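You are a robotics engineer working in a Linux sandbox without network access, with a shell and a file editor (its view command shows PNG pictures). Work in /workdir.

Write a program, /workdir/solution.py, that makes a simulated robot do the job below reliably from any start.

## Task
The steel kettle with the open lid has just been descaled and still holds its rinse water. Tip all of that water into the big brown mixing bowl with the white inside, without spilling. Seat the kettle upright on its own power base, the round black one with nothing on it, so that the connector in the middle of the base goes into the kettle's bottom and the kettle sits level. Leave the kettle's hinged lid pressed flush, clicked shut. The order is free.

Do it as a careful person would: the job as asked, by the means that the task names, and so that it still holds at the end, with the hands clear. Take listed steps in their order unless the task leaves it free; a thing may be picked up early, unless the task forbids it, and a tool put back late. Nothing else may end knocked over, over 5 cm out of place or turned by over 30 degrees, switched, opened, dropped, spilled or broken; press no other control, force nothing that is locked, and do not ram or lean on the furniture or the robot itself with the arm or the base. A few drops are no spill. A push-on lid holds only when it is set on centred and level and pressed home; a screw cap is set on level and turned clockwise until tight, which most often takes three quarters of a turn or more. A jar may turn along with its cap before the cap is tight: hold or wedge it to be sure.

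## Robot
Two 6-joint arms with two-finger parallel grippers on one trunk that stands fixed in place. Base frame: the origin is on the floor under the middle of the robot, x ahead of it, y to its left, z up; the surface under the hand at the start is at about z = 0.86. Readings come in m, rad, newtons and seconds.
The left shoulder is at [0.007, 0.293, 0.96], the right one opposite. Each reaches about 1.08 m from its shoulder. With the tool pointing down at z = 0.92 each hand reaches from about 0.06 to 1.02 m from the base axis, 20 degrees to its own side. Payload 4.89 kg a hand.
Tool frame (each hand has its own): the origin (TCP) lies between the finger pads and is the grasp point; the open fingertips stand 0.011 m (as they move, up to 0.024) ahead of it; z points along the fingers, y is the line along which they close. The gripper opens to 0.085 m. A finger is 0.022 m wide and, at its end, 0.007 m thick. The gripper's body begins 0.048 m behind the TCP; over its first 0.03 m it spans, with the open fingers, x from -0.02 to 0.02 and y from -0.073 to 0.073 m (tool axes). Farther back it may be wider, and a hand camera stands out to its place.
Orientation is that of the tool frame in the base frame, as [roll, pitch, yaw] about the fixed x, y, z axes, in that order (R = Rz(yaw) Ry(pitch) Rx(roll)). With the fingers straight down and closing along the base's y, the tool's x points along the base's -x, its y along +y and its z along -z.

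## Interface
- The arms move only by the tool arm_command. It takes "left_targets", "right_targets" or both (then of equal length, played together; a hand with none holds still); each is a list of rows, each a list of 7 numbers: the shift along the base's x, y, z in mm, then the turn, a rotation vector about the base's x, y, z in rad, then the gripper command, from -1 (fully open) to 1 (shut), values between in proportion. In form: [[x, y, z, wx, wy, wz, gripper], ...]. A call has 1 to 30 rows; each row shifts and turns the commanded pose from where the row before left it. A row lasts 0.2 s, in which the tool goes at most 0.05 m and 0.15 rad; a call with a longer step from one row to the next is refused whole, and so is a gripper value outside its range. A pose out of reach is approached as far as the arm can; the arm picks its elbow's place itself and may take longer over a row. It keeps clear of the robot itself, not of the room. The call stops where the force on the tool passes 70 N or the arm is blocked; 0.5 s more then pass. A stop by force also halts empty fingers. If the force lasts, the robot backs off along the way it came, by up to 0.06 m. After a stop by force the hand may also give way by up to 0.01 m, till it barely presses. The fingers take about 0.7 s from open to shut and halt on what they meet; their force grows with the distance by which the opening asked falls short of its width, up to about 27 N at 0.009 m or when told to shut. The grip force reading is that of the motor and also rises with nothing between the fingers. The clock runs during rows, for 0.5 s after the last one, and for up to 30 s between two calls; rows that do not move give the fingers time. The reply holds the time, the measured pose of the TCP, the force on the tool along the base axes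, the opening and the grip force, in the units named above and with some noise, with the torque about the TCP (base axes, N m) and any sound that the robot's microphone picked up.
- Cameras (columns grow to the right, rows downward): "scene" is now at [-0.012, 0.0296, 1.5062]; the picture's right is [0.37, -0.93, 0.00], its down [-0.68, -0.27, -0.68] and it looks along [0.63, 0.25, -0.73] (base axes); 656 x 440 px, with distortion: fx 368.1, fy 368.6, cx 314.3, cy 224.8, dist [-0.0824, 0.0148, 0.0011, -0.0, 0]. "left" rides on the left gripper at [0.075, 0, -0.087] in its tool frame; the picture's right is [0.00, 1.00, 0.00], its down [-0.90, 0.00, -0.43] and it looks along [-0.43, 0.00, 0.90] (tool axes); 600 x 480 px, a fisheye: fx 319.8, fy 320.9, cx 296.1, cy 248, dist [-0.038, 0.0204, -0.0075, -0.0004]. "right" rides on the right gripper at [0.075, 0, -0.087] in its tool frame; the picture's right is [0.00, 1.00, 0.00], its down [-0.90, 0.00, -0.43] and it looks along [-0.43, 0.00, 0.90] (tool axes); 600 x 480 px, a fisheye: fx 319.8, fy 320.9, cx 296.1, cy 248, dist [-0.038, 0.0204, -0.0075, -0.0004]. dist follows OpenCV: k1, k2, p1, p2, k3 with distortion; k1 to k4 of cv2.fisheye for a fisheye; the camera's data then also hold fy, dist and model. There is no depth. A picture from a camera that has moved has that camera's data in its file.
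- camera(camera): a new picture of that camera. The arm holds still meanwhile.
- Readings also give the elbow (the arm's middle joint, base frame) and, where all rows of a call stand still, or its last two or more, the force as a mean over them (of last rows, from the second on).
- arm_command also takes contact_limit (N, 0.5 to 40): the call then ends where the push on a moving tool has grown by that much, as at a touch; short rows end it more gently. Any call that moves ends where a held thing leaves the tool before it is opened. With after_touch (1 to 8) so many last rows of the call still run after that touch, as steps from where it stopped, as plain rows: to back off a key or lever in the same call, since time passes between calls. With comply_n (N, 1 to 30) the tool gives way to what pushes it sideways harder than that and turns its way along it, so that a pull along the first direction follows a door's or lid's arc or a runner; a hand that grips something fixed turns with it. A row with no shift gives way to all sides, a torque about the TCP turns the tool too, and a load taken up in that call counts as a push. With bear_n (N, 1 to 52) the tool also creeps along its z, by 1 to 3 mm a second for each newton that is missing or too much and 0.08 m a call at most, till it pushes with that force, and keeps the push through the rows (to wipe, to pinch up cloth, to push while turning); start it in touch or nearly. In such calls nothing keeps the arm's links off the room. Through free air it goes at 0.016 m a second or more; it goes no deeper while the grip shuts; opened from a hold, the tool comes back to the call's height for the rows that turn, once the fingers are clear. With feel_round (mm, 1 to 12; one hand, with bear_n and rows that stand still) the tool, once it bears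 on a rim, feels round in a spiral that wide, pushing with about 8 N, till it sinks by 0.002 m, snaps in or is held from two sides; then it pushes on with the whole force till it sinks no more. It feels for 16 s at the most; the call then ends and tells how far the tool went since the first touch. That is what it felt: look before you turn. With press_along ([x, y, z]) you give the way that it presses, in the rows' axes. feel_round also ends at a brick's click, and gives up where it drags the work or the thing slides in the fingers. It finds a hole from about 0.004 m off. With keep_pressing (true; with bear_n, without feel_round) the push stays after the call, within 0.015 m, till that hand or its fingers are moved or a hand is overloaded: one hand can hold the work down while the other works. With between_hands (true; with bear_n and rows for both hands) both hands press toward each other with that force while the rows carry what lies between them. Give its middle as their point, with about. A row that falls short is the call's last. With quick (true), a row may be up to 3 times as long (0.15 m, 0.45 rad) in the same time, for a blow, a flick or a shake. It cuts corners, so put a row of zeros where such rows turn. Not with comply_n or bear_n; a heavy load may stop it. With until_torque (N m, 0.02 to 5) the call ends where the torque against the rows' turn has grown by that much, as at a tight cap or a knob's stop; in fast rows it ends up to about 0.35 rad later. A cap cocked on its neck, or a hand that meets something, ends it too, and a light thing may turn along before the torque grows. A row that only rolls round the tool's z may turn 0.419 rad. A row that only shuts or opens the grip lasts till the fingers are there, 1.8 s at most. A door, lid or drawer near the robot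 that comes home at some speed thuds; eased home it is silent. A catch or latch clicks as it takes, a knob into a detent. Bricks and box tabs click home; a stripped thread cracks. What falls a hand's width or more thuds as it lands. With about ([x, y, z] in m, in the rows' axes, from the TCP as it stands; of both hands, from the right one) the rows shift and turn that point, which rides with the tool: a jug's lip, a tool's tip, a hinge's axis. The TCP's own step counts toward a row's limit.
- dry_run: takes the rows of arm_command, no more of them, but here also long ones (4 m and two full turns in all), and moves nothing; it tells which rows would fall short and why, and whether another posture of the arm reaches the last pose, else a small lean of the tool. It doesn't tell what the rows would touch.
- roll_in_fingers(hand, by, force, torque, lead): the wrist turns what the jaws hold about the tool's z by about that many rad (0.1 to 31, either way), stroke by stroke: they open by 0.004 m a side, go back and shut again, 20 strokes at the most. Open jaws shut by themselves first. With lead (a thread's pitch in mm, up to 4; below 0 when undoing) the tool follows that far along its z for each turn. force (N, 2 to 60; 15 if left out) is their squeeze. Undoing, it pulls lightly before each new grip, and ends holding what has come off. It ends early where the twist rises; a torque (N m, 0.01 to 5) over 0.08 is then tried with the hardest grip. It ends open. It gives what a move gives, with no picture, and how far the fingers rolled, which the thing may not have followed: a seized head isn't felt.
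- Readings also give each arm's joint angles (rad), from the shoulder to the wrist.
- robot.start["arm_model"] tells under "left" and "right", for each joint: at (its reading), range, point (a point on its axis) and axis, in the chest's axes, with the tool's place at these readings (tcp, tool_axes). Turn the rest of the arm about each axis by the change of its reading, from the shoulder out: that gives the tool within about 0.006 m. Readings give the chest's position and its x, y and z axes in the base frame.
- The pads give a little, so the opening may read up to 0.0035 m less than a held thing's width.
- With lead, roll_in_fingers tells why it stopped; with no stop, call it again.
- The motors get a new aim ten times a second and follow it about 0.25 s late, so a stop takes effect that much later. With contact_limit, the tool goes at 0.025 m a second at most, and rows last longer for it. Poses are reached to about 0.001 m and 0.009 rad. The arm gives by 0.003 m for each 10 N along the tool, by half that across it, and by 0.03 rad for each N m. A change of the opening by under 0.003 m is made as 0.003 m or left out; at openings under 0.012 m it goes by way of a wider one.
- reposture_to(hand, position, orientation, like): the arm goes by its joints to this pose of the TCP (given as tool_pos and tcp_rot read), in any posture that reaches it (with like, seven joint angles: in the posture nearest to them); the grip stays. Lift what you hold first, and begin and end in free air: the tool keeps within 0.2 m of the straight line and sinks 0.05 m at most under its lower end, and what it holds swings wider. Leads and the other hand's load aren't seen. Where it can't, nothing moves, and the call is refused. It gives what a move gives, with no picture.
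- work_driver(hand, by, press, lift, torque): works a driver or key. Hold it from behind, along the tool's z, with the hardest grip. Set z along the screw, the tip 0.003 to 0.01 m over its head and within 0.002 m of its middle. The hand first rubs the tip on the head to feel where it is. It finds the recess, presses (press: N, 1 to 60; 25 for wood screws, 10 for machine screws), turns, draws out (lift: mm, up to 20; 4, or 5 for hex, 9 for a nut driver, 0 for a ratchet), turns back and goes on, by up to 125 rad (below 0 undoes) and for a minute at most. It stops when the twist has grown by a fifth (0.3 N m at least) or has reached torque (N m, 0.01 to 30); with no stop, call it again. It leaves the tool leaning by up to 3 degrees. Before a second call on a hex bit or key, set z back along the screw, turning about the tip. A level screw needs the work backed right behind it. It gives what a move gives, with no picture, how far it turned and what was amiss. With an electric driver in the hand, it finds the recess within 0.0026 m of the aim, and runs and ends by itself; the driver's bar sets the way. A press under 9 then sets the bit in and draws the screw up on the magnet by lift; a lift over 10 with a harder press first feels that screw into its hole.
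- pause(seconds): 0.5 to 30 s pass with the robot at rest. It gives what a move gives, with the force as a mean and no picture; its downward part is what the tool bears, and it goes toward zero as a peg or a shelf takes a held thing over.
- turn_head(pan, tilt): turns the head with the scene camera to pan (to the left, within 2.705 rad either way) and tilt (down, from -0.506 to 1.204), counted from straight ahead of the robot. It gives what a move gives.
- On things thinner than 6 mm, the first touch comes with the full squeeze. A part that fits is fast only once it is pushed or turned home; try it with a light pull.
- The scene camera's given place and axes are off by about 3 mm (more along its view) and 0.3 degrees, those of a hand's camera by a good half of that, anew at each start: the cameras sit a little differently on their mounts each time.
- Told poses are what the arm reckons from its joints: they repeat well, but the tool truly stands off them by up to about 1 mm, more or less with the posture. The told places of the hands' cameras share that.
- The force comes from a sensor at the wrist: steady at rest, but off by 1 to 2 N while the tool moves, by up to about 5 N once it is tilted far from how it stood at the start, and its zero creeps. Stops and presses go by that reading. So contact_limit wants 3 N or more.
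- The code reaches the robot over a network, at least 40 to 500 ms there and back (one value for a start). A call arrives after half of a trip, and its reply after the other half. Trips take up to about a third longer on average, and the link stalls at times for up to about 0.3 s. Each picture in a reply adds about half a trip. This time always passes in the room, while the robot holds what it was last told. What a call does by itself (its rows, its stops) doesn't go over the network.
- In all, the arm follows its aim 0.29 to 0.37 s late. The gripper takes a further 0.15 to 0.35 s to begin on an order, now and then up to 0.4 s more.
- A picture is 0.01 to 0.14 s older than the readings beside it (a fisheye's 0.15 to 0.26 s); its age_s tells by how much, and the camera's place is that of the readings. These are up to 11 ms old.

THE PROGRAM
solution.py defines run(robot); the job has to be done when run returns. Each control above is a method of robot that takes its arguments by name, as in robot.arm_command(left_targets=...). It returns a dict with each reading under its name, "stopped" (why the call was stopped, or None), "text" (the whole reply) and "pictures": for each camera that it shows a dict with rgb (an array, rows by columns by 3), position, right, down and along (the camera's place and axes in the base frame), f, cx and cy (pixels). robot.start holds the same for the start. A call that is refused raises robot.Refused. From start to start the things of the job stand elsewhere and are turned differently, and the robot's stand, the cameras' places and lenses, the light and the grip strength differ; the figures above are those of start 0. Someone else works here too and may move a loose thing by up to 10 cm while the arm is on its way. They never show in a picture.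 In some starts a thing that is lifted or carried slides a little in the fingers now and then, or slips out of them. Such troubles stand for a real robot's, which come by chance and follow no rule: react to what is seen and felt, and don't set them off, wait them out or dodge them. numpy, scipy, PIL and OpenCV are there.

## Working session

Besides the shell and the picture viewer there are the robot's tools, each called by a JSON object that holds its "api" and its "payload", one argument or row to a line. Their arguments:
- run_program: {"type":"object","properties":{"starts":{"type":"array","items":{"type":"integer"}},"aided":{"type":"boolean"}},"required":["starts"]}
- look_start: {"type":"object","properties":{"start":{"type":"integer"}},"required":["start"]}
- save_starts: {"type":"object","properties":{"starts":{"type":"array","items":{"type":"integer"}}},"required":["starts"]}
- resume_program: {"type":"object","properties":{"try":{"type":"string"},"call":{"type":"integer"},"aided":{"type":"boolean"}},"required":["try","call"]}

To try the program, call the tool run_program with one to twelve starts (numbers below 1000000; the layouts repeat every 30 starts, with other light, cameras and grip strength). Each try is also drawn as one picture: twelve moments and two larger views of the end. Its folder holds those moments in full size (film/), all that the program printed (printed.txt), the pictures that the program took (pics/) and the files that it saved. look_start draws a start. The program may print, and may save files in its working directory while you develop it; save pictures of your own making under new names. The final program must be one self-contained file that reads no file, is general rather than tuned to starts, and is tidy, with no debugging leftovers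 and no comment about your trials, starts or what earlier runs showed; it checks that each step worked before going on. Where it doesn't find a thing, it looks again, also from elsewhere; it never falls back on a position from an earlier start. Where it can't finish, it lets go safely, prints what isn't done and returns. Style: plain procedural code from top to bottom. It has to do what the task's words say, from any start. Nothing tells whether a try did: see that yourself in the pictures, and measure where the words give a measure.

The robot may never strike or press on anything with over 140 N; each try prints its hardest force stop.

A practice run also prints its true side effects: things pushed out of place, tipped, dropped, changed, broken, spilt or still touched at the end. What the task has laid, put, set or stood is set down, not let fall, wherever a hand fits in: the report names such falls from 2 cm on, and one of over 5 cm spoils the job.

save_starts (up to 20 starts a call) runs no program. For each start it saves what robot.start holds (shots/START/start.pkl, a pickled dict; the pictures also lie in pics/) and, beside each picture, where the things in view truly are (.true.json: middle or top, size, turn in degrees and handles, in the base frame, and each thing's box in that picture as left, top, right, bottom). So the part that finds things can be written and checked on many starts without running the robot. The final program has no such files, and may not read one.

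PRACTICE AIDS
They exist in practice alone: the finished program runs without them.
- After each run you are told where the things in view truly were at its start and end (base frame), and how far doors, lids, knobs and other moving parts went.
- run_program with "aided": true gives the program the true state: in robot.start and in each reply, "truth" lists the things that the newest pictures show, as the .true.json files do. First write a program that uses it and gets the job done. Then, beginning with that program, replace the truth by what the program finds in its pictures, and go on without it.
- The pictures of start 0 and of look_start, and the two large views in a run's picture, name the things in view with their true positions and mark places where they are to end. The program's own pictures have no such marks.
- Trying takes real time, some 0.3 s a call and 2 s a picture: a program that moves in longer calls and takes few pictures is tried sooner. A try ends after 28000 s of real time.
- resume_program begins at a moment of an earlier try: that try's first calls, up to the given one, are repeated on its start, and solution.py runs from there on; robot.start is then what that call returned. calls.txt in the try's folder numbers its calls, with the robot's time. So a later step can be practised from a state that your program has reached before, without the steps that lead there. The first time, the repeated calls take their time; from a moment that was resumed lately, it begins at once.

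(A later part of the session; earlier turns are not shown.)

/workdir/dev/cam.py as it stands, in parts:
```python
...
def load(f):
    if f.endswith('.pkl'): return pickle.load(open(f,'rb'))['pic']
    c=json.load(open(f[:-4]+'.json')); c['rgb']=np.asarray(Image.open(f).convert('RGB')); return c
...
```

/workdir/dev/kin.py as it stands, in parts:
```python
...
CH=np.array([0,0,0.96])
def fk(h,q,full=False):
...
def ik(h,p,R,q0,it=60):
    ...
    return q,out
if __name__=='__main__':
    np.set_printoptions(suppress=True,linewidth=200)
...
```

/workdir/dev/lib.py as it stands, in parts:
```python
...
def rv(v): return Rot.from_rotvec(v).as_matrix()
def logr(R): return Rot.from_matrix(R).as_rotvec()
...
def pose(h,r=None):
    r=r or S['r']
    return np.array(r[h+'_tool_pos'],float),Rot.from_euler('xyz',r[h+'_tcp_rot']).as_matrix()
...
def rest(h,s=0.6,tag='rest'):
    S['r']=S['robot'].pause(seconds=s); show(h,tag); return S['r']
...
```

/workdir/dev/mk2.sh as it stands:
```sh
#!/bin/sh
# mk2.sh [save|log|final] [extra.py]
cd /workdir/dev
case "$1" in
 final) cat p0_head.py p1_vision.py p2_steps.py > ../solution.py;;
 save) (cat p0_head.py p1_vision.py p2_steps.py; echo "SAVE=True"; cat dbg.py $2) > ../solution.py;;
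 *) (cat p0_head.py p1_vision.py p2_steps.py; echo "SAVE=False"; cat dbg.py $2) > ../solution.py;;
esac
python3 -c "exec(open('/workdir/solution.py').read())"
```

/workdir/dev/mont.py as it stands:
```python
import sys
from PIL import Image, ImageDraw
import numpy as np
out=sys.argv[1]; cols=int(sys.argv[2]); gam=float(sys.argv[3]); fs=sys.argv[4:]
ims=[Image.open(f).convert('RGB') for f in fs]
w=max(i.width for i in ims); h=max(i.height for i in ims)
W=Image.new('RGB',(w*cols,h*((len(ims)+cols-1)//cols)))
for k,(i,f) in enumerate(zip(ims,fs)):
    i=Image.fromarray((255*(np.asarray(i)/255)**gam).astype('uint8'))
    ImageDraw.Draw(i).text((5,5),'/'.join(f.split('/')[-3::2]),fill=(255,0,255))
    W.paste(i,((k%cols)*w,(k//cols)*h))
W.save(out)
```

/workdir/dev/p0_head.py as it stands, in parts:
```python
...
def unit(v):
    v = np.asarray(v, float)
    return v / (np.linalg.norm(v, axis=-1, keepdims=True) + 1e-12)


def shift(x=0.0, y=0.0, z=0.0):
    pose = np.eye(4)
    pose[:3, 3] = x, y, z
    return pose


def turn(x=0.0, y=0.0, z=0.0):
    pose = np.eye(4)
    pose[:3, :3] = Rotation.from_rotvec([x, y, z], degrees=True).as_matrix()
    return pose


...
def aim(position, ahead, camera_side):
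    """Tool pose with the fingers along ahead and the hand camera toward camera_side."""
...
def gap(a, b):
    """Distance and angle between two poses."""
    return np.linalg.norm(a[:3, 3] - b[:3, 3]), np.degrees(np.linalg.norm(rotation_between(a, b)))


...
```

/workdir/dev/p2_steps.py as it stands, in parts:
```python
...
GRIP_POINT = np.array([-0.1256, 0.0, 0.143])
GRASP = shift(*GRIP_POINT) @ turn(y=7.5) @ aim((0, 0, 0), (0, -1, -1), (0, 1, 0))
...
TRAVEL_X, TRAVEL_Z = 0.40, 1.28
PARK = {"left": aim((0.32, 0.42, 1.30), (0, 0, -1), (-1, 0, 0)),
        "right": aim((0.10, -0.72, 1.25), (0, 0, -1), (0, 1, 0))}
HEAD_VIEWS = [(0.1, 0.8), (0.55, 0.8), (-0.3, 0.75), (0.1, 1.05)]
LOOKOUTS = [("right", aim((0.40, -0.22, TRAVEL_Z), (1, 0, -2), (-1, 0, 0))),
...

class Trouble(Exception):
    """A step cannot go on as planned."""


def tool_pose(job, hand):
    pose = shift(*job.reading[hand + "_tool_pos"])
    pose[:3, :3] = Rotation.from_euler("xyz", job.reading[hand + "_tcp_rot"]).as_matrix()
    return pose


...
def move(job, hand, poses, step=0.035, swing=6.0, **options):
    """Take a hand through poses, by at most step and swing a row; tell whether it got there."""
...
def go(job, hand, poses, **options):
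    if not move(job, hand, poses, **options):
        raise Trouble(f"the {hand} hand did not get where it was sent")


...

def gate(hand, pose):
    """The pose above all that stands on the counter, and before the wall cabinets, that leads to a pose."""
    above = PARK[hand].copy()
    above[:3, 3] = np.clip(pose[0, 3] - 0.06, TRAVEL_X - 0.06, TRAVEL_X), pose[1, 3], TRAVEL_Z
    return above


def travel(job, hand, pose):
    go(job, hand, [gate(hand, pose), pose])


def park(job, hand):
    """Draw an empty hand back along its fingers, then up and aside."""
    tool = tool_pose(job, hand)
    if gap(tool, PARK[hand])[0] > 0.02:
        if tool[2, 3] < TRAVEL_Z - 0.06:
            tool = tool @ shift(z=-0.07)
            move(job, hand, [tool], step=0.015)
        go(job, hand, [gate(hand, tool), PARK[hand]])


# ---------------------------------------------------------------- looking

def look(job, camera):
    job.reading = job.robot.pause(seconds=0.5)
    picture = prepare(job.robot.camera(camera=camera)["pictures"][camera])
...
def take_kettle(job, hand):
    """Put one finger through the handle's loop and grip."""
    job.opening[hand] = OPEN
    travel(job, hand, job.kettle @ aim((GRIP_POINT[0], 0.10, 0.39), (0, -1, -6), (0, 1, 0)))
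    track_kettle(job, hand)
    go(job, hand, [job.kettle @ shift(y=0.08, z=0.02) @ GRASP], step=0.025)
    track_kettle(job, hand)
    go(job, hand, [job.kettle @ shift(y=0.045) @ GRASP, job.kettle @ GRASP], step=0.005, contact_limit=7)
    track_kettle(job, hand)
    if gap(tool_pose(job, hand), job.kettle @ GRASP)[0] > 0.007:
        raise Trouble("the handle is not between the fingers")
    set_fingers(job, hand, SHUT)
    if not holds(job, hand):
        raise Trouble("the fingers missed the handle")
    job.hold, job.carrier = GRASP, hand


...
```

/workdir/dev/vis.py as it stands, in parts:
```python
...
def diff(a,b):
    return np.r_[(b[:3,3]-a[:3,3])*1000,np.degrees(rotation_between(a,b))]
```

View /workdir/runs/010_start0/film.png

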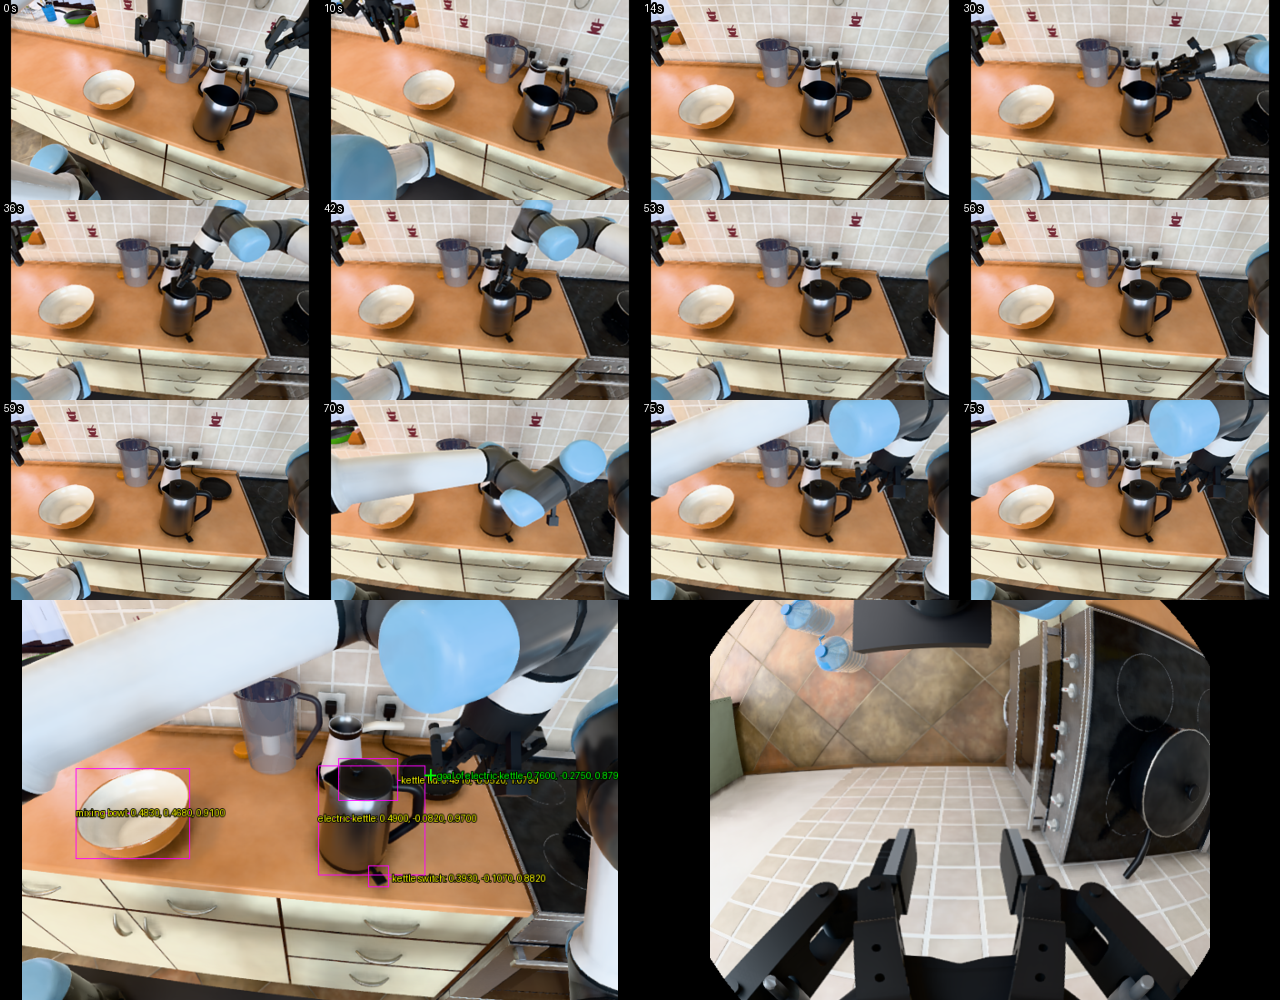

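```bash
cd /workdir && python3 -c "
import pickle,numpy as np,glob
M=pickle.load(open('/workdir/shots/0/start.pkl','rb'))['arm_model']
for h in M: print(h,M[h])
for f in sorted(glob.glob('runs/010_start0/snap*.pkl')):
    r=pickle.load(open(f,'rb'))['r']; print(f,r['left_joint angles'],r['left_elbow'],r['right_joint angles'],r['right_elbow'])
"
```

```text
left {'at': [0.39497, -0.21241, 0.0, 1.431, 1.21929, 1.5694, 0.39567], 'range': [[-2.96706, 2.96706], [-1.65806, 1.95477], [0.0, 0.0], [0.03491, 2.86234], [-1.15192, 4.76475], [-2.96706, 2.96706], [-3.05433, 3.05433]], 'point': [[0.06, 0.42, 0.0], [0.0069, 0.2926, 0.0], [0.0069, 0.2926, 0.0], [-0.0254, 0.448, 0.4155], [0.3143, 0.3064, 0.5506], [0.2654, 0.1892, 0.5506], [0.3577, 0.1506, 0.4507]], 'axis': [[0.0, 0.0, -1.0], [0.3847, 0.923, 0.0], [0.0, 0.0, 0.0], [0.3847, 0.923, 0.0], [-0.3847, -0.923, 0.0], [0.923, -0.3847, 0.0005], [0.0, 0.0015, 1.0]], 'slides': [False, False, False, False, False, False, False], 'tcp': [0.3577, 0.1504, 0.3087], 'tool_axes': [[-1.0, -0.0007, 0.0], [-0.0007, 1.0, -0.0015], [0.0, -0.0015, -1.0]]}
right {'at': [0.40876, -0.1583, 0.0, 1.27357, 1.11684, 1.57149, 0.40963], 'range': [[-2.96706, 2.96706], [-1.65806, 1.95477], [0.0, 0.0], [0.03491, 2.86234], [-1.15192, 4.76475], [-2.96706, 2.96706], [-3.05433, 3.05433]], 'point': [[0.06, -0.42, 0.0], [0.0051, -0.2934, 0.0], [0.0051, -0.2934, 0.0], [-0.0042, -0.4402, 0.4197], [0.3188, -0.3003, 0.5921], [0.2683, -0.1837, 0.5921], [0.3602, -0.144, 0.4923]], 'axis': [[0.0, 0.0, 1.0], [-0.3975, 0.9176, 0.0], [0.0, 0.0, 0.0], [-0.3975, 0.9176, 0.0], [0.3975, -0.9176, 0.0], [-0.9176, -0.3975, -0.0015], [0.0016, 0.0, -1.0]], 'slides': [False, False, False, False, False, False, False], 'tcp': [0.3605, -0.144, 0.3502], 'tool_axes': [[-1.0, 0.0008, -0.0016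], [0.0008, 1.0, 0.0], [0.0016, 0.0, -1.0]]}
runs/010_start0/snap01_scene.pkl [-0.543, -0.51, 0.0, 1.511, 1.0, 1.569, -0.543] [-0.1141, 0.3072, 1.3311] [-1.901, -0.466, 0.0, 1.639, 1.176, 1.567, -0.33] [0.1281, -0.241, 1.3401]
runs/010_start0/snap02_right.pkl [-0.543, -0.51, 0.0, 1.511, 1.0, 1.569, -0.543] [-0.1141, 0.3072, 1.3311] [-0.419, -0.101, 0.0, 1.536, 0.698, 0.604, 0.738] [0.0239, -0.3961, 1.3829]
runs/010_start0/snap03_right.pkl [-0.543, -0.51, 0.0, 1.511, 1.0, 1.569, -0.543] [-0.1141, 0.3072, 1.3311] [-0.279, -0.164, 0.0, 1.836, 1.148, 0.513, 0.981] [-0.004, -0.394, 1.3789]
runs/010_start0/snap04_right.pkl [-0.543, -0.51, 0.0, 1.511, 1.0, 1.569, -0.541] [-0.1141, 0.3072, 1.3311] [-0.421, -0.096, 0.0, 1.531, 0.686, 0.611, 0.724] [0.0259, -0.3971, 1.383]
runs/010_start0/snap05_scene.pkl [-0.543, -0.51, 0.0, 1.511, 1.0, 1.569, -0.543] [-0.1141, 0.3072, 1.3311] [-1.894, -0.464, 0.0, 1.641, 1.18, 1.574, -0.326] [0.1269, -0.242, 1.3402]
runs/010_start0/snap06_scene.pkl [-0.543, -0.51, 0.0, 1.511, 1.0, 1.569, -0.543] [-0.1141, 0.3072, 1.3311] [-1.894, -0.464, 0.0, 1.641, 1.18, 1.574, -0.326] [0.1269, -0.242, 1.3402]
runs/010_start0/snap07_left.pkl [0.909, 0.447, 0.0, 0.77, 1.318, 1.702, 0.929] [0.167, 0.271, 1.3429] [-1.894, -0.464, 0.0, 1.641, 1.178, 1.574, -0.326] [0.1269, -0.242, 1.3402]
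```

```bash
cd /workdir/dev && cat > park.py <<'EOF'
import kin
from kin import fk, ik, M, CH
exec(open('p0_head.py').read()); 
src=open('p2_steps.py').read(); exec(src[:src.index('class Trouble')])
np.set_printoptions(suppress=True,linewidth=200,precision=3)
def seg(a,b,r,n=8): return np.c_[a+np.linspace(0,1,n)[:,None]*(b-a),np.full(n,r)]
def balls(h,q):
    P,T,p,ax=fk(h,q,True); off=p[1]-p[0]; o=unit(off)
    eu=p[3]+off*(0.131/0.138); z=T[:,2]; wc=P-0.242*z
    return np.vstack([seg(p[0],p[1]+0.03*o,0.06,4),seg(p[1],eu,0.055,12),seg(eu+0.02*o,p[3],0.06,4),seg(p[3],p[4],0.04,12),seg(p[4]+0.02*o,p[5],0.04,4),
        seg(p[5]-0.02*unit(wc-p[5]),wc,0.04,4),seg(wc-0.03*z,P-0.07*z,0.04,6),seg(P-0.05*z-0.05*T[:,1],P-0.05*z+0.05*T[:,1],0.02,3),[[*(P+T@[0.075,0,-0.087]),0.025]]])
def dist(A,B): return (np.linalg.norm(A[:,None,:3]-B[None,:,:3],axis=2)-A[:,None,3]-B[None,:,3]).min()
def follow(h,q,poses):
    out=[]
    for P in poses:
        p0,R0=fk(h,q); w=kin.logr(P[:3,:3]@R0.T); p=P[:3,3]
        n=max(1,int(max(np.linalg.norm(p-p0)/0.04,np.linalg.norm(w)/0.12)))
        for s in np.linspace(0,1,n+1)[1:]:
            q,e,lim=ik(h,p0+s*(p-p0),kin.rv(w*s)@R0,q); out.append((q,e,lim))
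    return q,out
if __name__=='__main__':
    K=shift(0.49,-0.05,0.86)@turn(z=90)
    qr=[-1.894,-0.464,0,1.641,1.178,1.574,-0.326]
    q,o=follow('left',M['left']['at'],[K@aim((GRIP_POINT[0],0.10,0.39),(0,-1,-6),(0,1,0))])
    q,o=follow('left',q,[K@shift(y=0.08,z=0.02)@GRASP,K@GRASP])
    for a in o: print(fk('left',a[0])[0],round(dist(balls('left',a[0]),balls('right',qr)),3))
    q7,_=follow('right',M['right']['at'],[aim((0.36,-0.5,1.3),(0,0,-1),(-1,0,0))])
    for p in ((0.3446,-0.1754,1.186),(0.49,-0.176,1.0)):
        P=K@GRASP; P[:3,3]=p; q,_=follow('left',q,[P]); print('run7',q7,dist(balls('left',q),balls('right',q7)))
    L={}
    for kx,ky in ((0.49,-0.05),(0.44,-0.1),(0.49,-0.2),(0.42,-0.18),(0.38,-0.1)):
        K=shift(kx,ky,0.86)@turn(z=90)
        q,_=follow('left',M['left']['at'],[K@aim((GRIP_POINT[0],0.10,0.39),(0,-1,-6),(0,1,0))])
        q,o=follow('left',q,[K@shift(y=0.08,z=0.02)@GRASP,K@GRASP]); L[kx,ky]=np.vstack([balls('left',a[0]) for a in o]); print(kx,ky,max(a[1] for a in o),q,o[0][0])
    for q0 in (0.8,0.4,0,-0.4,-1.2,-1.6,-2.0,-2.4,-2.8):
        for q1 in (-1.0,-0.6,-0.3,0,0.3):
            q3=1.3-q1*0.6; q=[q0,q1,0,q3,q3+q1,1.57,0]; B=balls('right',q)
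            print(q0,q1,np.array([dist(A,B) for A in L.values()]).round(2),'tcp',fk('right',q)[0].round(2),'xmin',(B[:,0]-B[:,3]).min().round(2),'y',(B[:,1]-B[:,3]).min().round(2),(B[:,1]+B[:,3]).max().round(2))
EOF
python3 park.py
```

```text
[ 0.394 -0.176  1.205] 0.043
[ 0.398 -0.176  1.159] 0.033
[ 0.402 -0.176  1.114] 0.022
[ 0.406 -0.176  1.068] 0.034
[ 0.41  -0.176  1.023] 0.071
[ 0.45  -0.176  1.013] 0.085
[ 0.49  -0.176  1.003] 0.097
run7 [-0.707 -0.394  0.     1.46   1.066  1.571 -0.707] 0.024131081950842515
run7 [-0.707 -0.394  0.     1.46   1.066  1.571 -0.707] 0.1457956840024746
0.49 -0.05 7.062556182952848e-06 [0.932 0.507 0.    1.649 2.772 2.109 0.811] [0.94  0.353 0.    1.067 1.613 1.789 0.929]
0.44 -0.1 6.980910476220194e-06 [1.042 0.552 0.    1.56  2.669 2.17  0.92 ] [1.047 0.433 0.    0.948 1.549 1.808 1.037]
0.49 -0.2 7.431827797216444e-06 [ 1.052  1.876  0.    -1.131  1.296  2.175  0.93 ] [ 1.055  1.281  0.    -0.638  0.831  1.808  1.041]
0.42 -0.18 5.791699421684307e-06 [ 1.123  1.937  0.    -1.306  1.138  2.211  1.006] [ 1.125  1.269  0.    -0.682  0.744  1.82   1.115]
0.38 -0.1 6.802610609173388e-06 [1.126 0.507 0.    1.62  2.633 2.212 1.009] [1.128 0.386 0.    1.011 1.544 1.821 1.12 ]
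0.8 -1.0 [0.18 0.12 0.13 0.07 0.07] tcp [-0.   -0.29  1.19] xmin -0.36 y -0.73 -0.24
0.8 -0.6 [ 0.06 -0.    0.03 -0.02 -0.03] tcp [ 0.1  -0.18  1.26] xmin -0.28 y -0.65 -0.13
0.8 -0.3 [-0.04 -0.05  0.01 -0.01 -0.05] tcp [ 0.2  -0.08  1.27] xmin -0.2 y -0.57 -0.03
0.8 0 [-0.05 -0.07 -0.01 -0.05 -0.05] tcp [0.3  0.02 1.25] xmin -0.12 y -0.48 0.07
0.8 0.3 [-0.07 -0.06 -0.07 -0.07 -0.07] tcp [0.39 0.11 1.18] xmin -0.12 y -0.48 0.17
0.4 -1.0 [0.13 0.07 0.09 0.03 0.02] tcp [ 0.05 -0.28  1.19] xmin -0.39 y -0.61 -0.21
0.4 -0.6 [ 0.01 -0.05 -0.03 -0.07 -0.08] tcp [ 0.19 -0.22  1.26] xmin -0.28 y -0.57 -0.15
0.4 -0.3 [-0.08 -0.04 -0.07 -0.06 -0.03] tcp [ 0.32 -0.17  1.27] xmin -0.18 y -0.52 -0.1
0.4 0 [-0.05  0.02 -0.05 -0.03  0.04] tcp [ 0.45 -0.11  1.25] xmin -0.07 y -0.48 -0.04
0.4 0.3 [ 0.04  0.   -0.05 -0.05 -0.05] tcp [ 0.57 -0.06  1.18] xmin -0.07 y -0.48 0.01
0 -1.0 [ 0.08  0.01  0.04 -0.02 -0.02] tcp [ 0.11 -0.29  1.19] xmin -0.36 y -0.48 -0.19
0 -0.6 [ 0.02 -0.03 -0.07 -0.07 -0.04] tcp [ 0.26 -0.29  1.26] xmin -0.24 y -0.48 -0.19
0 -0.3 [ 0.01  0.   -0.06 -0.02  0.03] tcp [ 0.4  -0.29  1.27] xmin -0.13 y -0.48 -0.19
0 0 [ 0.08  0.04  0.04 -0.01  0.  ] tcp [ 0.54 -0.29  1.25] xmin -0.0 y -0.48 -0.19
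0 0.3 [ 0.03 -0.04 -0.02 -0.09 -0.05] tcp [ 0.67 -0.29  1.18] xmin -0.0 y -0.48 -0.19
-0.4 -1.0 [ 0.07  0.01 -0.   -0.04  0.  ] tcp [ 0.16 -0.32  1.19] xmin -0.33 y -0.48 -0.08
-0.4 -0.6 [ 0.09  0.04 -0.02 -0.01  0.02] tcp [ 0.3  -0.38  1.26] xmin -0.22 y -0.49 -0.12
-0.4 -0.3 [ 0.11  0.04  0.04  0.01 -0.  ] tcp [ 0.42 -0.43  1.27] xmin -0.11 y -0.55 -0.17
-0.4 0 [ 0.08  0.01  0.01 -0.06 -0.02] tcp [ 0.55 -0.48  1.25] xmin 0.0 y -0.6 -0.21
-0.4 0.3 [ 0.07  0.01 -0.06 -0.06  0.  ] tcp [ 0.68 -0.54  1.18] xmin 0.0 y -0.65 -0.21
-1.2 -1.0 [ 0.02 -0.04 -0.   -0.04 -0.08] tcp [ 0.2  -0.42  1.19] xmin -0.12 y -0.48 0.03
-1.2 -0.6 [ 0.01 -0.05 -0.03 -0.07 -0.08] tcp [ 0.26 -0.56  1.26] xmin -0.08 y -0.6 -0.08
-1.2 -0.3 [ 0.03 -0.03 -0.04 -0.08 -0.06] tcp [ 0.31 -0.69  1.27] xmin -0.04 y -0.73 -0.19
-1.2 0 [ 0.12  0.05 -0.02 -0.02  0.04] tcp [ 0.36 -0.82  1.25] xmin 0.0 y -0.86 -0.3
-1.2 0.3 [0.13 0.07 0.03 0.01 0.06] tcp [ 0.41 -0.94  1.18] xmin 0.0 y -0.98 -0.3
-1.6 -1.0 [-0.08 -0.08 -0.06 -0.08 -0.07] tcp [ 0.19 -0.47  1.19] xmin 0.0 y -0.51 -0.0
-1.6 -0.6 [-0.06 -0.08 -0.08 -0.09 -0.08] tcp [ 0.19 -0.63  1.26] xmin 0.0 y -0.67 -0.12
-1.6 -0.3 [ 0.05 -0.01 -0.05 -0.08 -0.02] tcp [ 0.18 -0.76  1.27] xmin 0.0 y -0.8 -0.23
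-1.6 0 [0.17 0.11 0.03 0.04 0.09] tcp [ 0.18 -0.9   1.25] xmin 0.0 y -0.94 -0.36
-1.6 0.3 [0.18 0.13 0.06 0.05 0.11] tcp [ 0.18 -1.04  1.18] xmin 0.0 y -1.08 -0.36
-2.0 -1.0 [-0.09 -0.08 -0.09 -0.08 -0.06] tcp [ 0.16 -0.52  1.19] xmin 0.0 y -0.56 -0.04
-2.0 -0.6 [-0.02 -0.08 -0.09 -0.08 -0.09] tcp [ 0.1  -0.66  1.26] xmin -0.02 y -0.7 -0.14
-2.0 -0.3 [ 0.1   0.03 -0.02 -0.04  0.01] tcp [ 0.04 -0.78  1.27] xmin -0.07 y -0.82 -0.25
-2.0 0 [0.22 0.16 0.09 0.08 0.13] tcp [-0.02 -0.91  1.25] xmin -0.13 y -0.95 -0.36
-2.0 0.3 [0.24 0.18 0.11 0.1  0.16] tcp [-0.07 -1.03  1.18] xmin -0.19 y -1.07 -0.36
-2.4 -1.0 [-0.07 -0.06 -0.07 -0.07 -0.06] tcp [ 0.11 -0.55  1.19] xmin 0.0 y -0.61 -0.12
-2.4 -0.6 [ 0.01 -0.05 -0.09 -0.08 -0.06] tcp [ 0.   -0.66  1.26] xmin -0.05 y -0.71 -0.2
-2.4 -0.3 [ 0.11  0.04  0.01 -0.03  0.03] tcp [-0.1  -0.75  1.27] xmin -0.15 y -0.8 -0.28
-2.4 0 [0.23 0.17 0.14 0.09 0.14] tcp [-0.2  -0.84  1.25] xmin -0.26 y -0.9 -0.36
-2.4 0.3 [0.26 0.19 0.16 0.13 0.16] tcp [-0.3  -0.93  1.18] xmin -0.36 y -0.99 -0.36
-2.8 -1.0 [ 0.01 -0.   -0.06 -0.04  0.02] tcp [ 0.06 -0.56  1.19] xmin 0.0 y -0.64 -0.25
-2.8 -0.6 [ 0.08  0.02 -0.05 -0.05  0.01] tcp [-0.09 -0.61  1.26] xmin -0.13 y -0.68 -0.29
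-2.8 -0.3 [0.14 0.08 0.02 0.   0.07] tcp [-0.21 -0.66  1.27] xmin -0.25 y -0.73 -0.32
-2.8 0 [0.24 0.17 0.14 0.1  0.14] tcp [-0.35 -0.71  1.25] xmin -0.39 y -0.77 -0.36
-2.8 0.3 [0.26 0.19 0.18 0.13 0.16] tcp [-0.47 -0.75  1.18] xmin -0.51 y -0.82 -0.36
```

```bash
cd /workdir/dev && cat > x1.py <<'EOF'
def run(robot):
    for pan,tilt in ((-0.7,0.1),(0.6,0.1),(-1.5,0.7),(-2.3,0.6)):
        robot.turn_head(pan=pan,tilt=tilt); robot.camera(camera='scene')
EOF
./mk2.sh log x1.py
```

```text
(no output)
```

{"api": "run_program", "payload": {
  "starts": [3],
  "aided": true
}}

```text
start 3: the program ran to its end; ended at 10 s after 8 calls; force stops 0; side effects: none; picture: runs/011_start3/film.png
truly, at the start (base frame, m): electric kettle middle [0.49, -0.133, 0.97], turned -90.0 degrees; mixing bowl middle [0.518, 0.272, 0.91], turned 165.0 degrees; kettle base top [0.76, -0.325, 0.877], turned -90.0 degrees; kettle lid middle [0.491, -0.154, 1.138], turned to 81.8 degrees (shut 0.0, open 82.0); kettle switch middle [0.392, -0.157, 0.882], turned to 0.0 degrees (shut 0.0, open 14.0)
truly, at the end (base frame, m): electric kettle middle [0.49, -0.133, 0.97], turned -90.0 degrees; mixing bowl middle [0.518, 0.272, 0.91], turned 165.0 degrees; kettle base top [0.76, -0.325, 0.877], turned -90.0 degrees; kettle lid middle [0.491, -0.154, 1.138], turned to 81.8 degrees (shut 0.0, open 82.0); kettle switch middle [0.392, -0.157, 0.882], turned to 0.0 degrees (shut 0.0, open 14.0)
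truly, parts that move: kettle lid turns from 0 (shut) to 82 (open) degrees: 81.8 at the start, 81.8 to 81.8 on the way, 81.8 at the end; kettle switch turns from 0 (shut) to 14 (open) degrees: 0 at the start, 0 to 0 on the way, 0 at the end
```

```bash
cd /workdir/dev && ls ../runs/011*/pics; python3 mont.py /tmp/a.png 2 1 $(ls ../runs/011*/pics/*scene.png | tail -4)
```

```text
000_left.json
000_left.png
000_right.json
000_right.png
000_scene.json
000_scene.png
002_scene.json
002_scene.png
004_scene.json
004_scene.png
006_scene.json
006_scene.png
008_scene.json
008_scene.png
```

View /tmp/a.png

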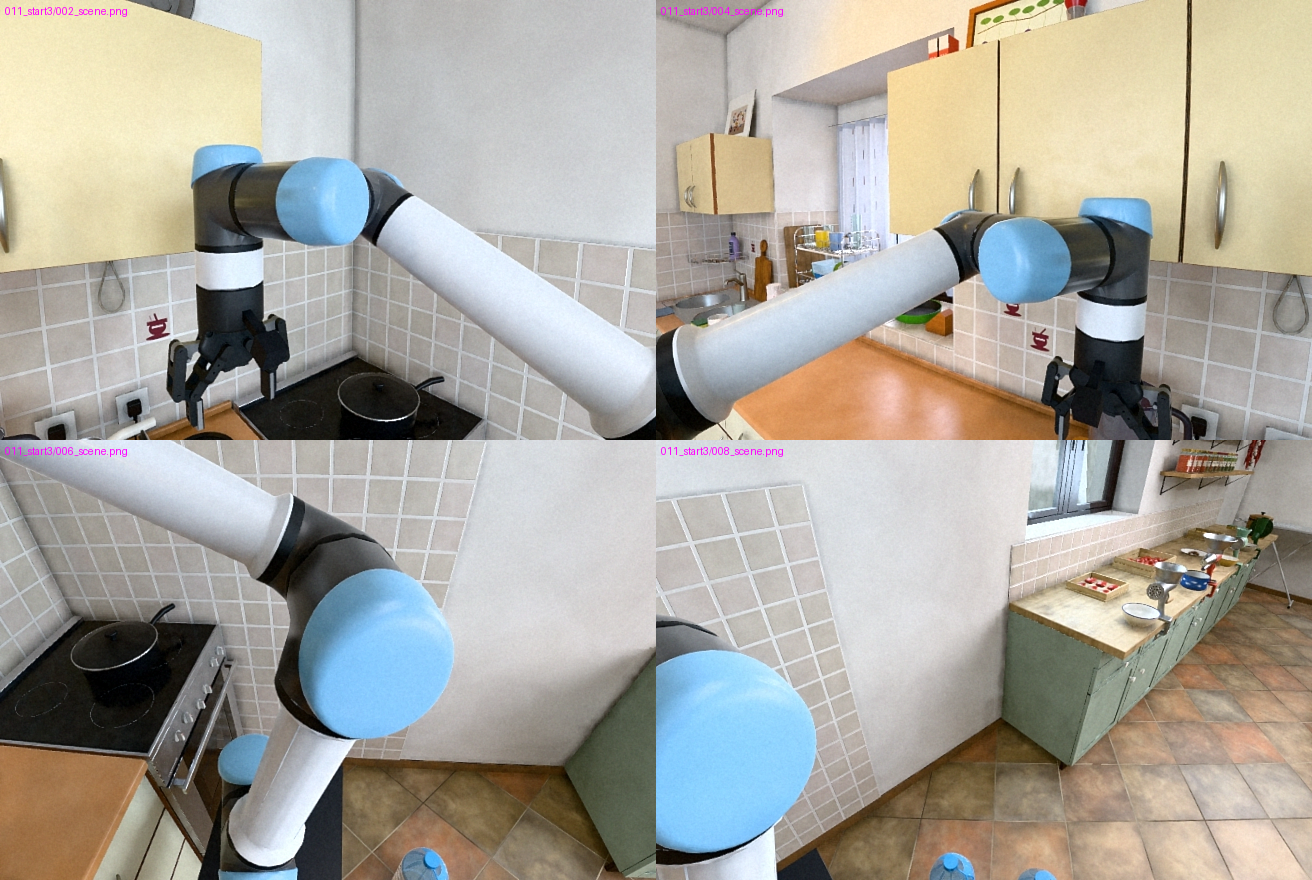

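```bash
cd /workdir/dev && cat > park2.py <<'EOF'
from park import *
import json
def ray(f,u,v):
    c=json.load(open(f)); K=np.array([[c['f'],0,c['cx']],[0,c['fy'],c['cy']],[0,0,1]]); n=cv2.undistortPoints(np.array([[[u,v]]],float),K,np.array(c['dist'],float))[0,0]
    return np.array(c['position']),n[0]*np.array(c['right'])+n[1]*np.array(c['down'])+np.array(c['along'])
f='/workdir/runs/011_start3/pics/006_scene.json'
for u,v,z in ((450,330,0),(560,332,0),(217,185,0.86)):
    p,d=ray(f,u,v); print(p+d*(z-p[2])/d[2])
L={}
for kx,ky in ((0.49,-0.05),(0.44,-0.1),(0.54,-0.1),(0.49,-0.2),(0.42,-0.18),(0.38,-0.1),(0.6,-0.17)):
    K=shift(kx,ky,0.86)@turn(z=90)
    q,o0=follow('left',M['left']['at'],[aim((0.34,ky-0.08,1.22),(0.3,-0.3,-1),(-1,0,0)),K@shift(z=0.34,y=0.1)@turn(y=12)@aim((GRIP_POINT[0],0,0),(0,-1,-3),(0,1,0))])
    q,o=follow('left',q,[K@shift(y=0.08,z=0.02)@GRASP,K@GRASP]); L[kx,ky]=np.vstack([balls('left',a[0]) for a in o]); print(kx,ky,round(max(a[1] for a in o0+o),4),q,o[0][0],min(a[0][3] for a in o0+o))
for via,p in (((0.2,-0.74,1.25),(-0.26,-0.78,1.25)),((0.2,-0.74,1.25),(-0.32,-0.75,1.25)),((0.2,-0.74,1.25),(-0.36,-0.75,1.2))):
    q,o=follow('right',M['right']['at'],[aim((0.4,-0.3,1.28),(0,0,-1),(0,1,0)),aim(via,(0,0,-1),(0,1,0)),aim(p,(0,0,-1),(0,1,0))])
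    B=balls('right',q); Q=np.array([a[0] for a in o]); A=np.vstack([balls('right',a[0]) for a in o])
    print(p,q,np.array([dist(a,B) for a in L.values()]).round(2),'ymin',(A[:,1]-A[:,3]).min(),'ymax',(A[:,1]+A[:,3]).max(),'q1min',Q[:,1].min(),'dq',np.abs(np.diff(Q,axis=0)).max())
EOF
python3 park2.py
```

```text
[-0.726 -1.08   0.   ]
[-1.329 -1.091  0.   ]
[ 0.345 -1.065  0.86 ]
0.49 -0.05 0.0 [0.932 0.507 0.    1.649 2.772 2.109 0.811] [0.939 0.238 0.    1.357 1.996 1.793 0.932] 1.2161215581057845
0.44 -0.1 0.0 [1.042 0.552 0.    1.56  2.669 2.17  0.92 ] [1.055 0.309 0.    1.258 1.942 1.837 1.042] 1.119364666812379
0.54 -0.1 0.0 [0.917 0.646 0.    1.416 2.685 2.1   0.797] [0.923 0.406 0.    1.131 1.942 1.786 0.916] 0.9724641045283858
0.49 -0.2 0.0 [1.052 0.797 0.    1.13  2.478 2.175 0.93 ] [1.063 0.619 0.    0.797 1.789 1.84  1.05 ] 0.5948841425180474
0.42 -0.18 0.0 [1.123 0.694 0.    1.305 2.505 2.211 1.006] [1.138 0.499 0.    0.982 1.833 1.866 1.123] 0.8240093912559333
0.38 -0.1 0.0 [1.126 0.507 0.    1.62  2.633 2.212 1.009] [1.143 0.269 0.    1.305 1.925 1.868 1.128] 1.1745868858574304
0.6 -0.17 0.0 [0.91  0.856 0.    1.037 2.519 2.096 0.791] [0.915 0.674 0.    0.713 1.794 1.783 0.909] 0.4591162374946772
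(-0.26, -0.78, 1.25) [-2.58  -0.034  0.     1.327  1.294  1.571 -1.009] [0.23 0.17 0.23 0.12 0.09 0.15 0.23] ymin -0.8199963982076434 ymax -0.08636451723964027 q1min -0.5516803779597286 dq 0.16652831962469883
(-0.32, -0.75, 1.25) [-2.696  0.019  0.     1.275  1.294  1.571 -1.125] [0.25 0.19 0.25 0.15 0.11 0.16 0.25] ymin -0.7899968970849096 ymax -0.08636451723964027 q1min -0.5516803779597286 dq 0.16652831962469883
(-0.36, -0.75, 1.2) [-2.729  0.069  0.     1.353  1.422  1.571 -1.158] [0.26 0.19 0.26 0.17 0.13 0.16 0.27] ymin -0.7899971716314371 ymax -0.08636451723964027 q1min -0.5516803779597286 dq 0.16652831962469883
```

```bash
cd /workdir/dev && python3 - <<'EOF'
s=open('p2_steps.py').read()
a=s.index('PARK = {'); b=s.index('HEAD_VIEWS')
s=s[:a]+'''# Each hand's way from over the counter to its rest. The right arm folds back to make room for the left wrist.
PARK = {"left": [aim((0.32, 0.42, 1.30), (0, 0, -1), (-1, 0, 0))],
        "right": [aim(place, (0, 0, -1), (0, 1, 0)) for place in ((0.20, -0.74, 1.25), (-0.34, -0.76, 1.22))]}
'''+s[b:]
a=s.index('def gate('); b=s.index('# ---------------------------------------------------------------- looking')
s=s[:a]+'''def gate(hand, pose):
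    """The pose above all that stands on the counter, and before the wall cabinets, that leads to a pose."""
    above = PARK[hand][0].copy()
    y = max(pose[1, 3], -0.12) if hand == "left" else min(pose[1, 3], -0.12)
    above[:3, 3] = np.clip(pose[0, 3] - 0.06, TRAVEL_X - 0.04, TRAVEL_X), y, TRAVEL_Z
    return above


def travel(job, hand, pose):
    parked = gap(tool_pose(job, hand), PARK[hand][-1])[0] < 0.02
    go(job, hand, (PARK[hand][::-1] if parked else []) + [gate(hand, pose), pose])


def park(job, hand):
    """Draw an empty hand back along its fingers, then up and aside."""
    tool = tool_pose(job, hand)
    if gap(tool, PARK[hand][-1])[0] < 0.02:
        return
    if tool[2, 3] < TRAVEL_Z - 0.1:
        tool = tool @ shift(z=-0.07)
        move(job, hand, [tool, shift(z=max(TRAVEL_Z - 0.11 - tool[2, 3], 0)) @ tool], step=0.02)
    go(job, hand, [gate(hand, tool)] + PARK[hand])


'''+s[b:]
s=s.replace('''job.kettle @ aim((GRIP_POINT[0], 0.10, 0.39), (0, -1, -6), (0, 1, 0)))''','''job.kettle @ aim((GRIP_POINT[0], 0.10, 0.35), (-0.6, -1, -3), (0, 1, 0)))''')
open('p2_steps.py','w').write(s)
EOF
./mk2.sh save
```

```text
(no output)
```

{"api": "run_program", "payload": {
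  "starts": [0],
  "aided": true
}}

```text
start 0: the program ran to its end; ended at 274 s after 117 calls; force stops 0; side effects: none; picture: runs/012_start0/film.png
truly, at the start (base frame, m): electric kettle middle [0.49, -0.083, 0.97], turned -90.0 degrees; mixing bowl middle [0.483, 0.468, 0.91], turned -66.0 degrees; kettle base top [0.76, -0.275, 0.877], turned -90.0 degrees; kettle lid middle [0.491, -0.104, 1.138], turned to 81.8 degrees (shut 0.0, open 82.0); kettle switch middle [0.392, -0.107, 0.882], turned to 0.0 degrees (shut 0.0, open 14.0)
truly, at the end (base frame, m): electric kettle middle [0.764, -0.305, 0.986], turned -81.0 degrees; mixing bowl middle [0.483, 0.468, 0.91], turned -66.0 degrees; kettle base top [0.76, -0.275, 0.877], turned -90.0 degrees; kettle lid middle [0.76, -0.276, 1.095], turned to -0.0 degrees (shut 0.0, open 82.0)
truly, parts that move: kettle lid turns from 0 (shut) to 82 (open) degrees: 81.8 at the start, 0 to 81.8 on the way, -0 at the end; kettle switch turns from 0 (shut) to 14 (open) degrees: 0 at the start, 0 to 0 on the way, 0 at the end; coffee pot switch turns from 0 (shut) to 14 (open) degrees: -0 at the start, -0 to -0 on the way, -0 at the end; jam cupboard door turns from 0 (shut) to 100 (open) degrees: 0 at the start, 0 to 0 on the way, 0 at the end; top stack drawer slides from 0 (shut) to 351 (open) mm: 0 at the start, 0 to 0 on the way, 0 at the end
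-1. ] o 0.0239 27.5 Fz -8.0
#12 [49] t=116 bowl fisheye [483.7 470.8] q 0.70 true [0.483, 0.468, 0.91]
#13 [52] t=120 hold left q 0.69 slip [ 2.1  2.7  2.9  1.3 -1.5  1.3] at [325.9 267.3 992.9] tilt 53.7 err [-3.  -2.2  0.7 -0.1  0.8 -0.4] o 0.0236 26.9 Fz -7.1
    weigh 2.80 t=140 empty_kettle:693
    weigh 2.70 t=143 empty_kettle:695
#14 [65] t=172 hold left q 0.75 slip [ 2.3  1.7  2.1  1.7 -0.5  0.3] at [490.4 -53.6 888.8] tilt 1.1 err [ 0.9 -3.3 -1.9 -0.7  0.3 -0.8] o 0.0239 26.3 Fz -6.7
    weigh 7.20 t=175 put_back:606<empty_kettle:701
  [68] t=178 play:444<move:459<lower:589 left [0.4875, -0.1739, 1.0036] F [-2.6, 1.8, -5.4] o 0.0239 stopped in row 11 (left hand): the force on the tool changed by as much as was asked; the commanded pose now l []
    weigh -1.50 t=182 put_back:609<empty_kettle:701
#15 [75] t=193 find kettle [491. -46.] yaw 90.6 q 0.87 true [0.489, -0.08, 0.97]
#16 [78] t=196 find base [ 764. -275.] yaw 0.0 q 0.84 true [0.76, -0.275, 0.877]
#17 [82] t=209 base fisheye [ 760.1 -275.4] q 0.97 true [0.76, -0.275, 0.871]
#18 [85] t=212 base radial [ 763.2 -275.4] q 0.87 true [0.76, -0.275, 0.871]
#19 [89] t=221 kettle right q 0.82 moved [-3.  -2.5 -0.2] err [-0.9 -1.8  0.  -0.  -0.2  0.2] lid -0.0
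#20 [92] t=225 kettle right q 0.65 moved [ 1.   0.1 -0.5] err [ 0.1 -1.7  0.  -0.  -0.2 -0.4] lid -0.0
#21 [95] t=231 kettle right q 0.66 moved [ 0.9 -0.4  0.1] err [ 1.  -2.1  0.  -0.  -0.2 -0.3] lid -0.0
#22 [99] t=238 hold right q 0.72 slip [ 0.9  1.5 -0.2  1.  -0.2 -0.7] at [490.4 -47.6 921.9] tilt 1.3 err [ 1.  -2.4 -1.5 -0.7  0.5 -0.4] o 0.0239 26.5 Fz -8.4
#23 [102] t=245 hold right q 0.68 slip [ 1.6  1.2  2.3  0.1 -0.9 -0. ] at [ 761.3 -273.8  910.8] tilt 1.3 err [ 1.7 -1.  -1.7  0.1 -0.3 -0. ] o 0.0243 26.6 Fz -7.5
#24 [105] t=247 base radial [ 764.9 -276.1] q 0.62 true [0.76, -0.275, 0.871]
#25 [107] t=249 hold right q 0.64 slip [ 1.5  1.2  1.7  0.1 -0.8 -0.2] at [ 758.  -275.7  895. ] tilt 0.3 err [ 0.9 -0.9 -1.5  0.  -0.1 -0.1] o 0.0243 27.0 Fz -7.4
  [108] t=253 play:444<move:459<lower:589 right [0.7795, -0.3982, 1.0189] F [-0.3, -0.6, -4.4] o 0.0243 stopped in row 15 (right hand): the force on the tool changed by as much as was asked; the commanded pose now  []
#26 [110] t=254 hold right q 0.63 slip [ 1.8  1.4  1.9 -0.6 -1.4 -0.4] at [ 761.2 -274.   875.3] tilt 0.8 err [ 2.5 -0.2 -0.7  0.7 -0.6  0. ] o 0.0243 26.8 Fz -5.6
#27 [114] t=260 kettle right q 0.62 moved [-2.2 -0.7 -0.6] err [ 0.8 -1.6  0.6  0.1 -0.2 -0.2] lid -0.0
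Done.
```

```bash
cd /workdir && cat runs/012_start0/printed.txt | cut -c1-250
```

```text
#01 [6] t=17 find kettle [491. -49.] yaw 90.9 q 0.84 true [0.49, -0.083, 0.97]
#02 [10] t=30 kettle right q 0.80 moved [-0.3  0.3 -0.9] err [ 0.2  1.6  0.   0.  -0.   0.1] lid 81.8
    lid 82.0 q 0.95
#03 [13] t=33 kettle right q 0.74 moved [-0.2 -2.1  0.3] err [ 0.  -0.5  0.   0.  -0.   0.4] lid 81.8
  [17] t=47 play:444<move:459<shut_lid:636 right [0.4907, -0.0401, 1.1134] F [1.9, -2.6, 0.9] o 0.0236 stopped in row 12 (right hand): the force on the tool changed by as much as was asked; the commanded pose now  ['heard: click']
#04 [21] t=54 kettle right q 0.88 moved [0.4 4.  0.6] err [ 0.5  1.1 -0.  -0.   0.   0.8] lid -0.0
    lid 0.0 q 0.28
#05 [26] t=67 find kettle [492. -47.] yaw 90.4 q 0.87 true [0.49, -0.08, 0.97]
#06 [29] t=71 find bowl [486. 466.] yaw 0.0 q 0.91 true [0.483, 0.468, 0.91]
#07 [32] t=77 kettle left q 0.72 moved [-3.5 -3.5  0.1] err [-2.  -2.5 -0.  -0.   0.   0.4] lid -0.0
#08 [35] t=81 kettle left q 0.70 moved [ 1.3  0.6 -0.9] err [-0.7 -1.9 -0.  -0.   0.  -0.5] lid -0.0
#09 [38] t=87 kettle left q 0.66 moved [ 0.5 -0.3  0.2] err [-0.2 -2.3 -0.  -0.   0.  -0.3] lid -0.0
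#10 [42] t=96 hold left q 0.72 slip [ 1.5  2.2  1.   1.2  1.6 -0.1] at [488.6 -46.9 911.2] tilt 25.7 err [ 0.2 -4.3 -0.6 -1.1  0.4 -0.9] o 0.0253 26.6 Fz -9.1
#11 [47] t=115 hold left q 0.79 slip [ 2.2  2.5  2.2  1.8 -0.5  0.3] at [346.2 297.3 989.8] tilt 33.3 err [-2.1 -3.7 -0.  -0.5  0.6 -1. ] o 0.0239 27.5 Fz -8.0
#12 [49] t=116 bowl fisheye [483.7 470.8] q 0.70 true [0.483, 0.468, 0.91]
#13 [52] t=120 hold left q 0.69 slip [ 2.1  2.7  2.9  1.3 -1.5  1.3] at [325.9 267.3 992.9] tilt 53.7 err [-3.  -2.2  0.7 -0.1  0.8 -0.4] o 0.0236 26.9 Fz -7.1
    weigh 2.80 t=140 empty_kettle:693
    weigh 2.70 t=143 empty_kettle:695
#14 [65] t=172 hold left q 0.75 slip [ 2.3  1.7  2.1  1.7 -0.5  0.3] at [490.4 -53.6 888.8] tilt 1.1 err [ 0.9 -3.3 -1.9 -0.7  0.3 -0.8] o 0.0239 26.3 Fz -6.7
    weigh 7.20 t=175 put_back:606<empty_kettle:701
  [68] t=178 play:444<move:459<lower:589 left [0.4875, -0.1739, 1.0036] F [-2.6, 1.8, -5.4] o 0.0239 stopped in row 11 (left hand): the force on the tool changed by as much as was asked; the commanded pose now l []
    weigh -1.50 t=182 put_back:609<empty_kettle:701
#15 [75] t=193 find kettle [491. -46.] yaw 90.6 q 0.87 true [0.489, -0.08, 0.97]
#16 [78] t=196 find base [ 764. -275.] yaw 0.0 q 0.84 true [0.76, -0.275, 0.877]
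#17 [82] t=209 base fisheye [ 760.1 -275.4] q 0.97 true [0.76, -0.275, 0.871]
#18 [85] t=212 base radial [ 763.2 -275.4] q 0.87 true [0.76, -0.275, 0.871]
#19 [89] t=221 kettle right q 0.82 moved [-3.  -2.5 -0.2] err [-0.9 -1.8  0.  -0.  -0.2  0.2] lid -0.0
#20 [92] t=225 kettle right q 0.65 moved [ 1.   0.1 -0.5] err [ 0.1 -1.7  0.  -0.  -0.2 -0.4] lid -0.0
#21 [95] t=231 kettle right q 0.66 moved [ 0.9 -0.4  0.1] err [ 1.  -2.1  0.  -0.  -0.2 -0.3] lid -0.0
#22 [99] t=238 hold right q 0.72 slip [ 0.9  1.5 -0.2  1.  -0.2 -0.7] at [490.4 -47.6 921.9] tilt 1.3 err [ 1.  -2.4 -1.5 -0.7  0.5 -0.4] o 0.0239 26.5 Fz -8.4
#23 [102] t=245 hold right q 0.68 slip [ 1.6  1.2  2.3  0.1 -0.9 -0. ] at [ 761.3 -273.8  910.8] tilt 1.3 err [ 1.7 -1.  -1.7  0.1 -0.3 -0. ] o 0.0243 26.6 Fz -7.5
#24 [105] t=247 base radial [ 764.9 -276.1] q 0.62 true [0.76, -0.275, 0.871]
#25 [107] t=249 hold right q 0.64 slip [ 1.5  1.2  1.7  0.1 -0.8 -0.2] at [ 758.  -275.7  895. ] tilt 0.3 err [ 0.9 -0.9 -1.5  0.  -0.1 -0.1] o 0.0243 27.0 Fz -7.4
  [108] t=253 play:444<move:459<lower:589 right [0.7795, -0.3982, 1.0189] F [-0.3, -0.6, -4.4] o 0.0243 stopped in row 15 (right hand): the force on the tool changed by as much as was asked; the commanded pose now  []
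#26 [110] t=254 hold right q 0.63 slip [ 1.8  1.4  1.9 -0.6 -1.4 -0.4] at [ 761.2 -274.   875.3] tilt 0.8 err [ 2.5 -0.2 -0.7  0.7 -0.6  0. ] o 0.0243 26.8 Fz -5.6
#27 [114] t=260 kettle right q 0.62 moved [-2.2 -0.7 -0.6] err [ 0.8 -1.6  0.6  0.1 -0.2 -0.2] lid -0.0
Done.
```

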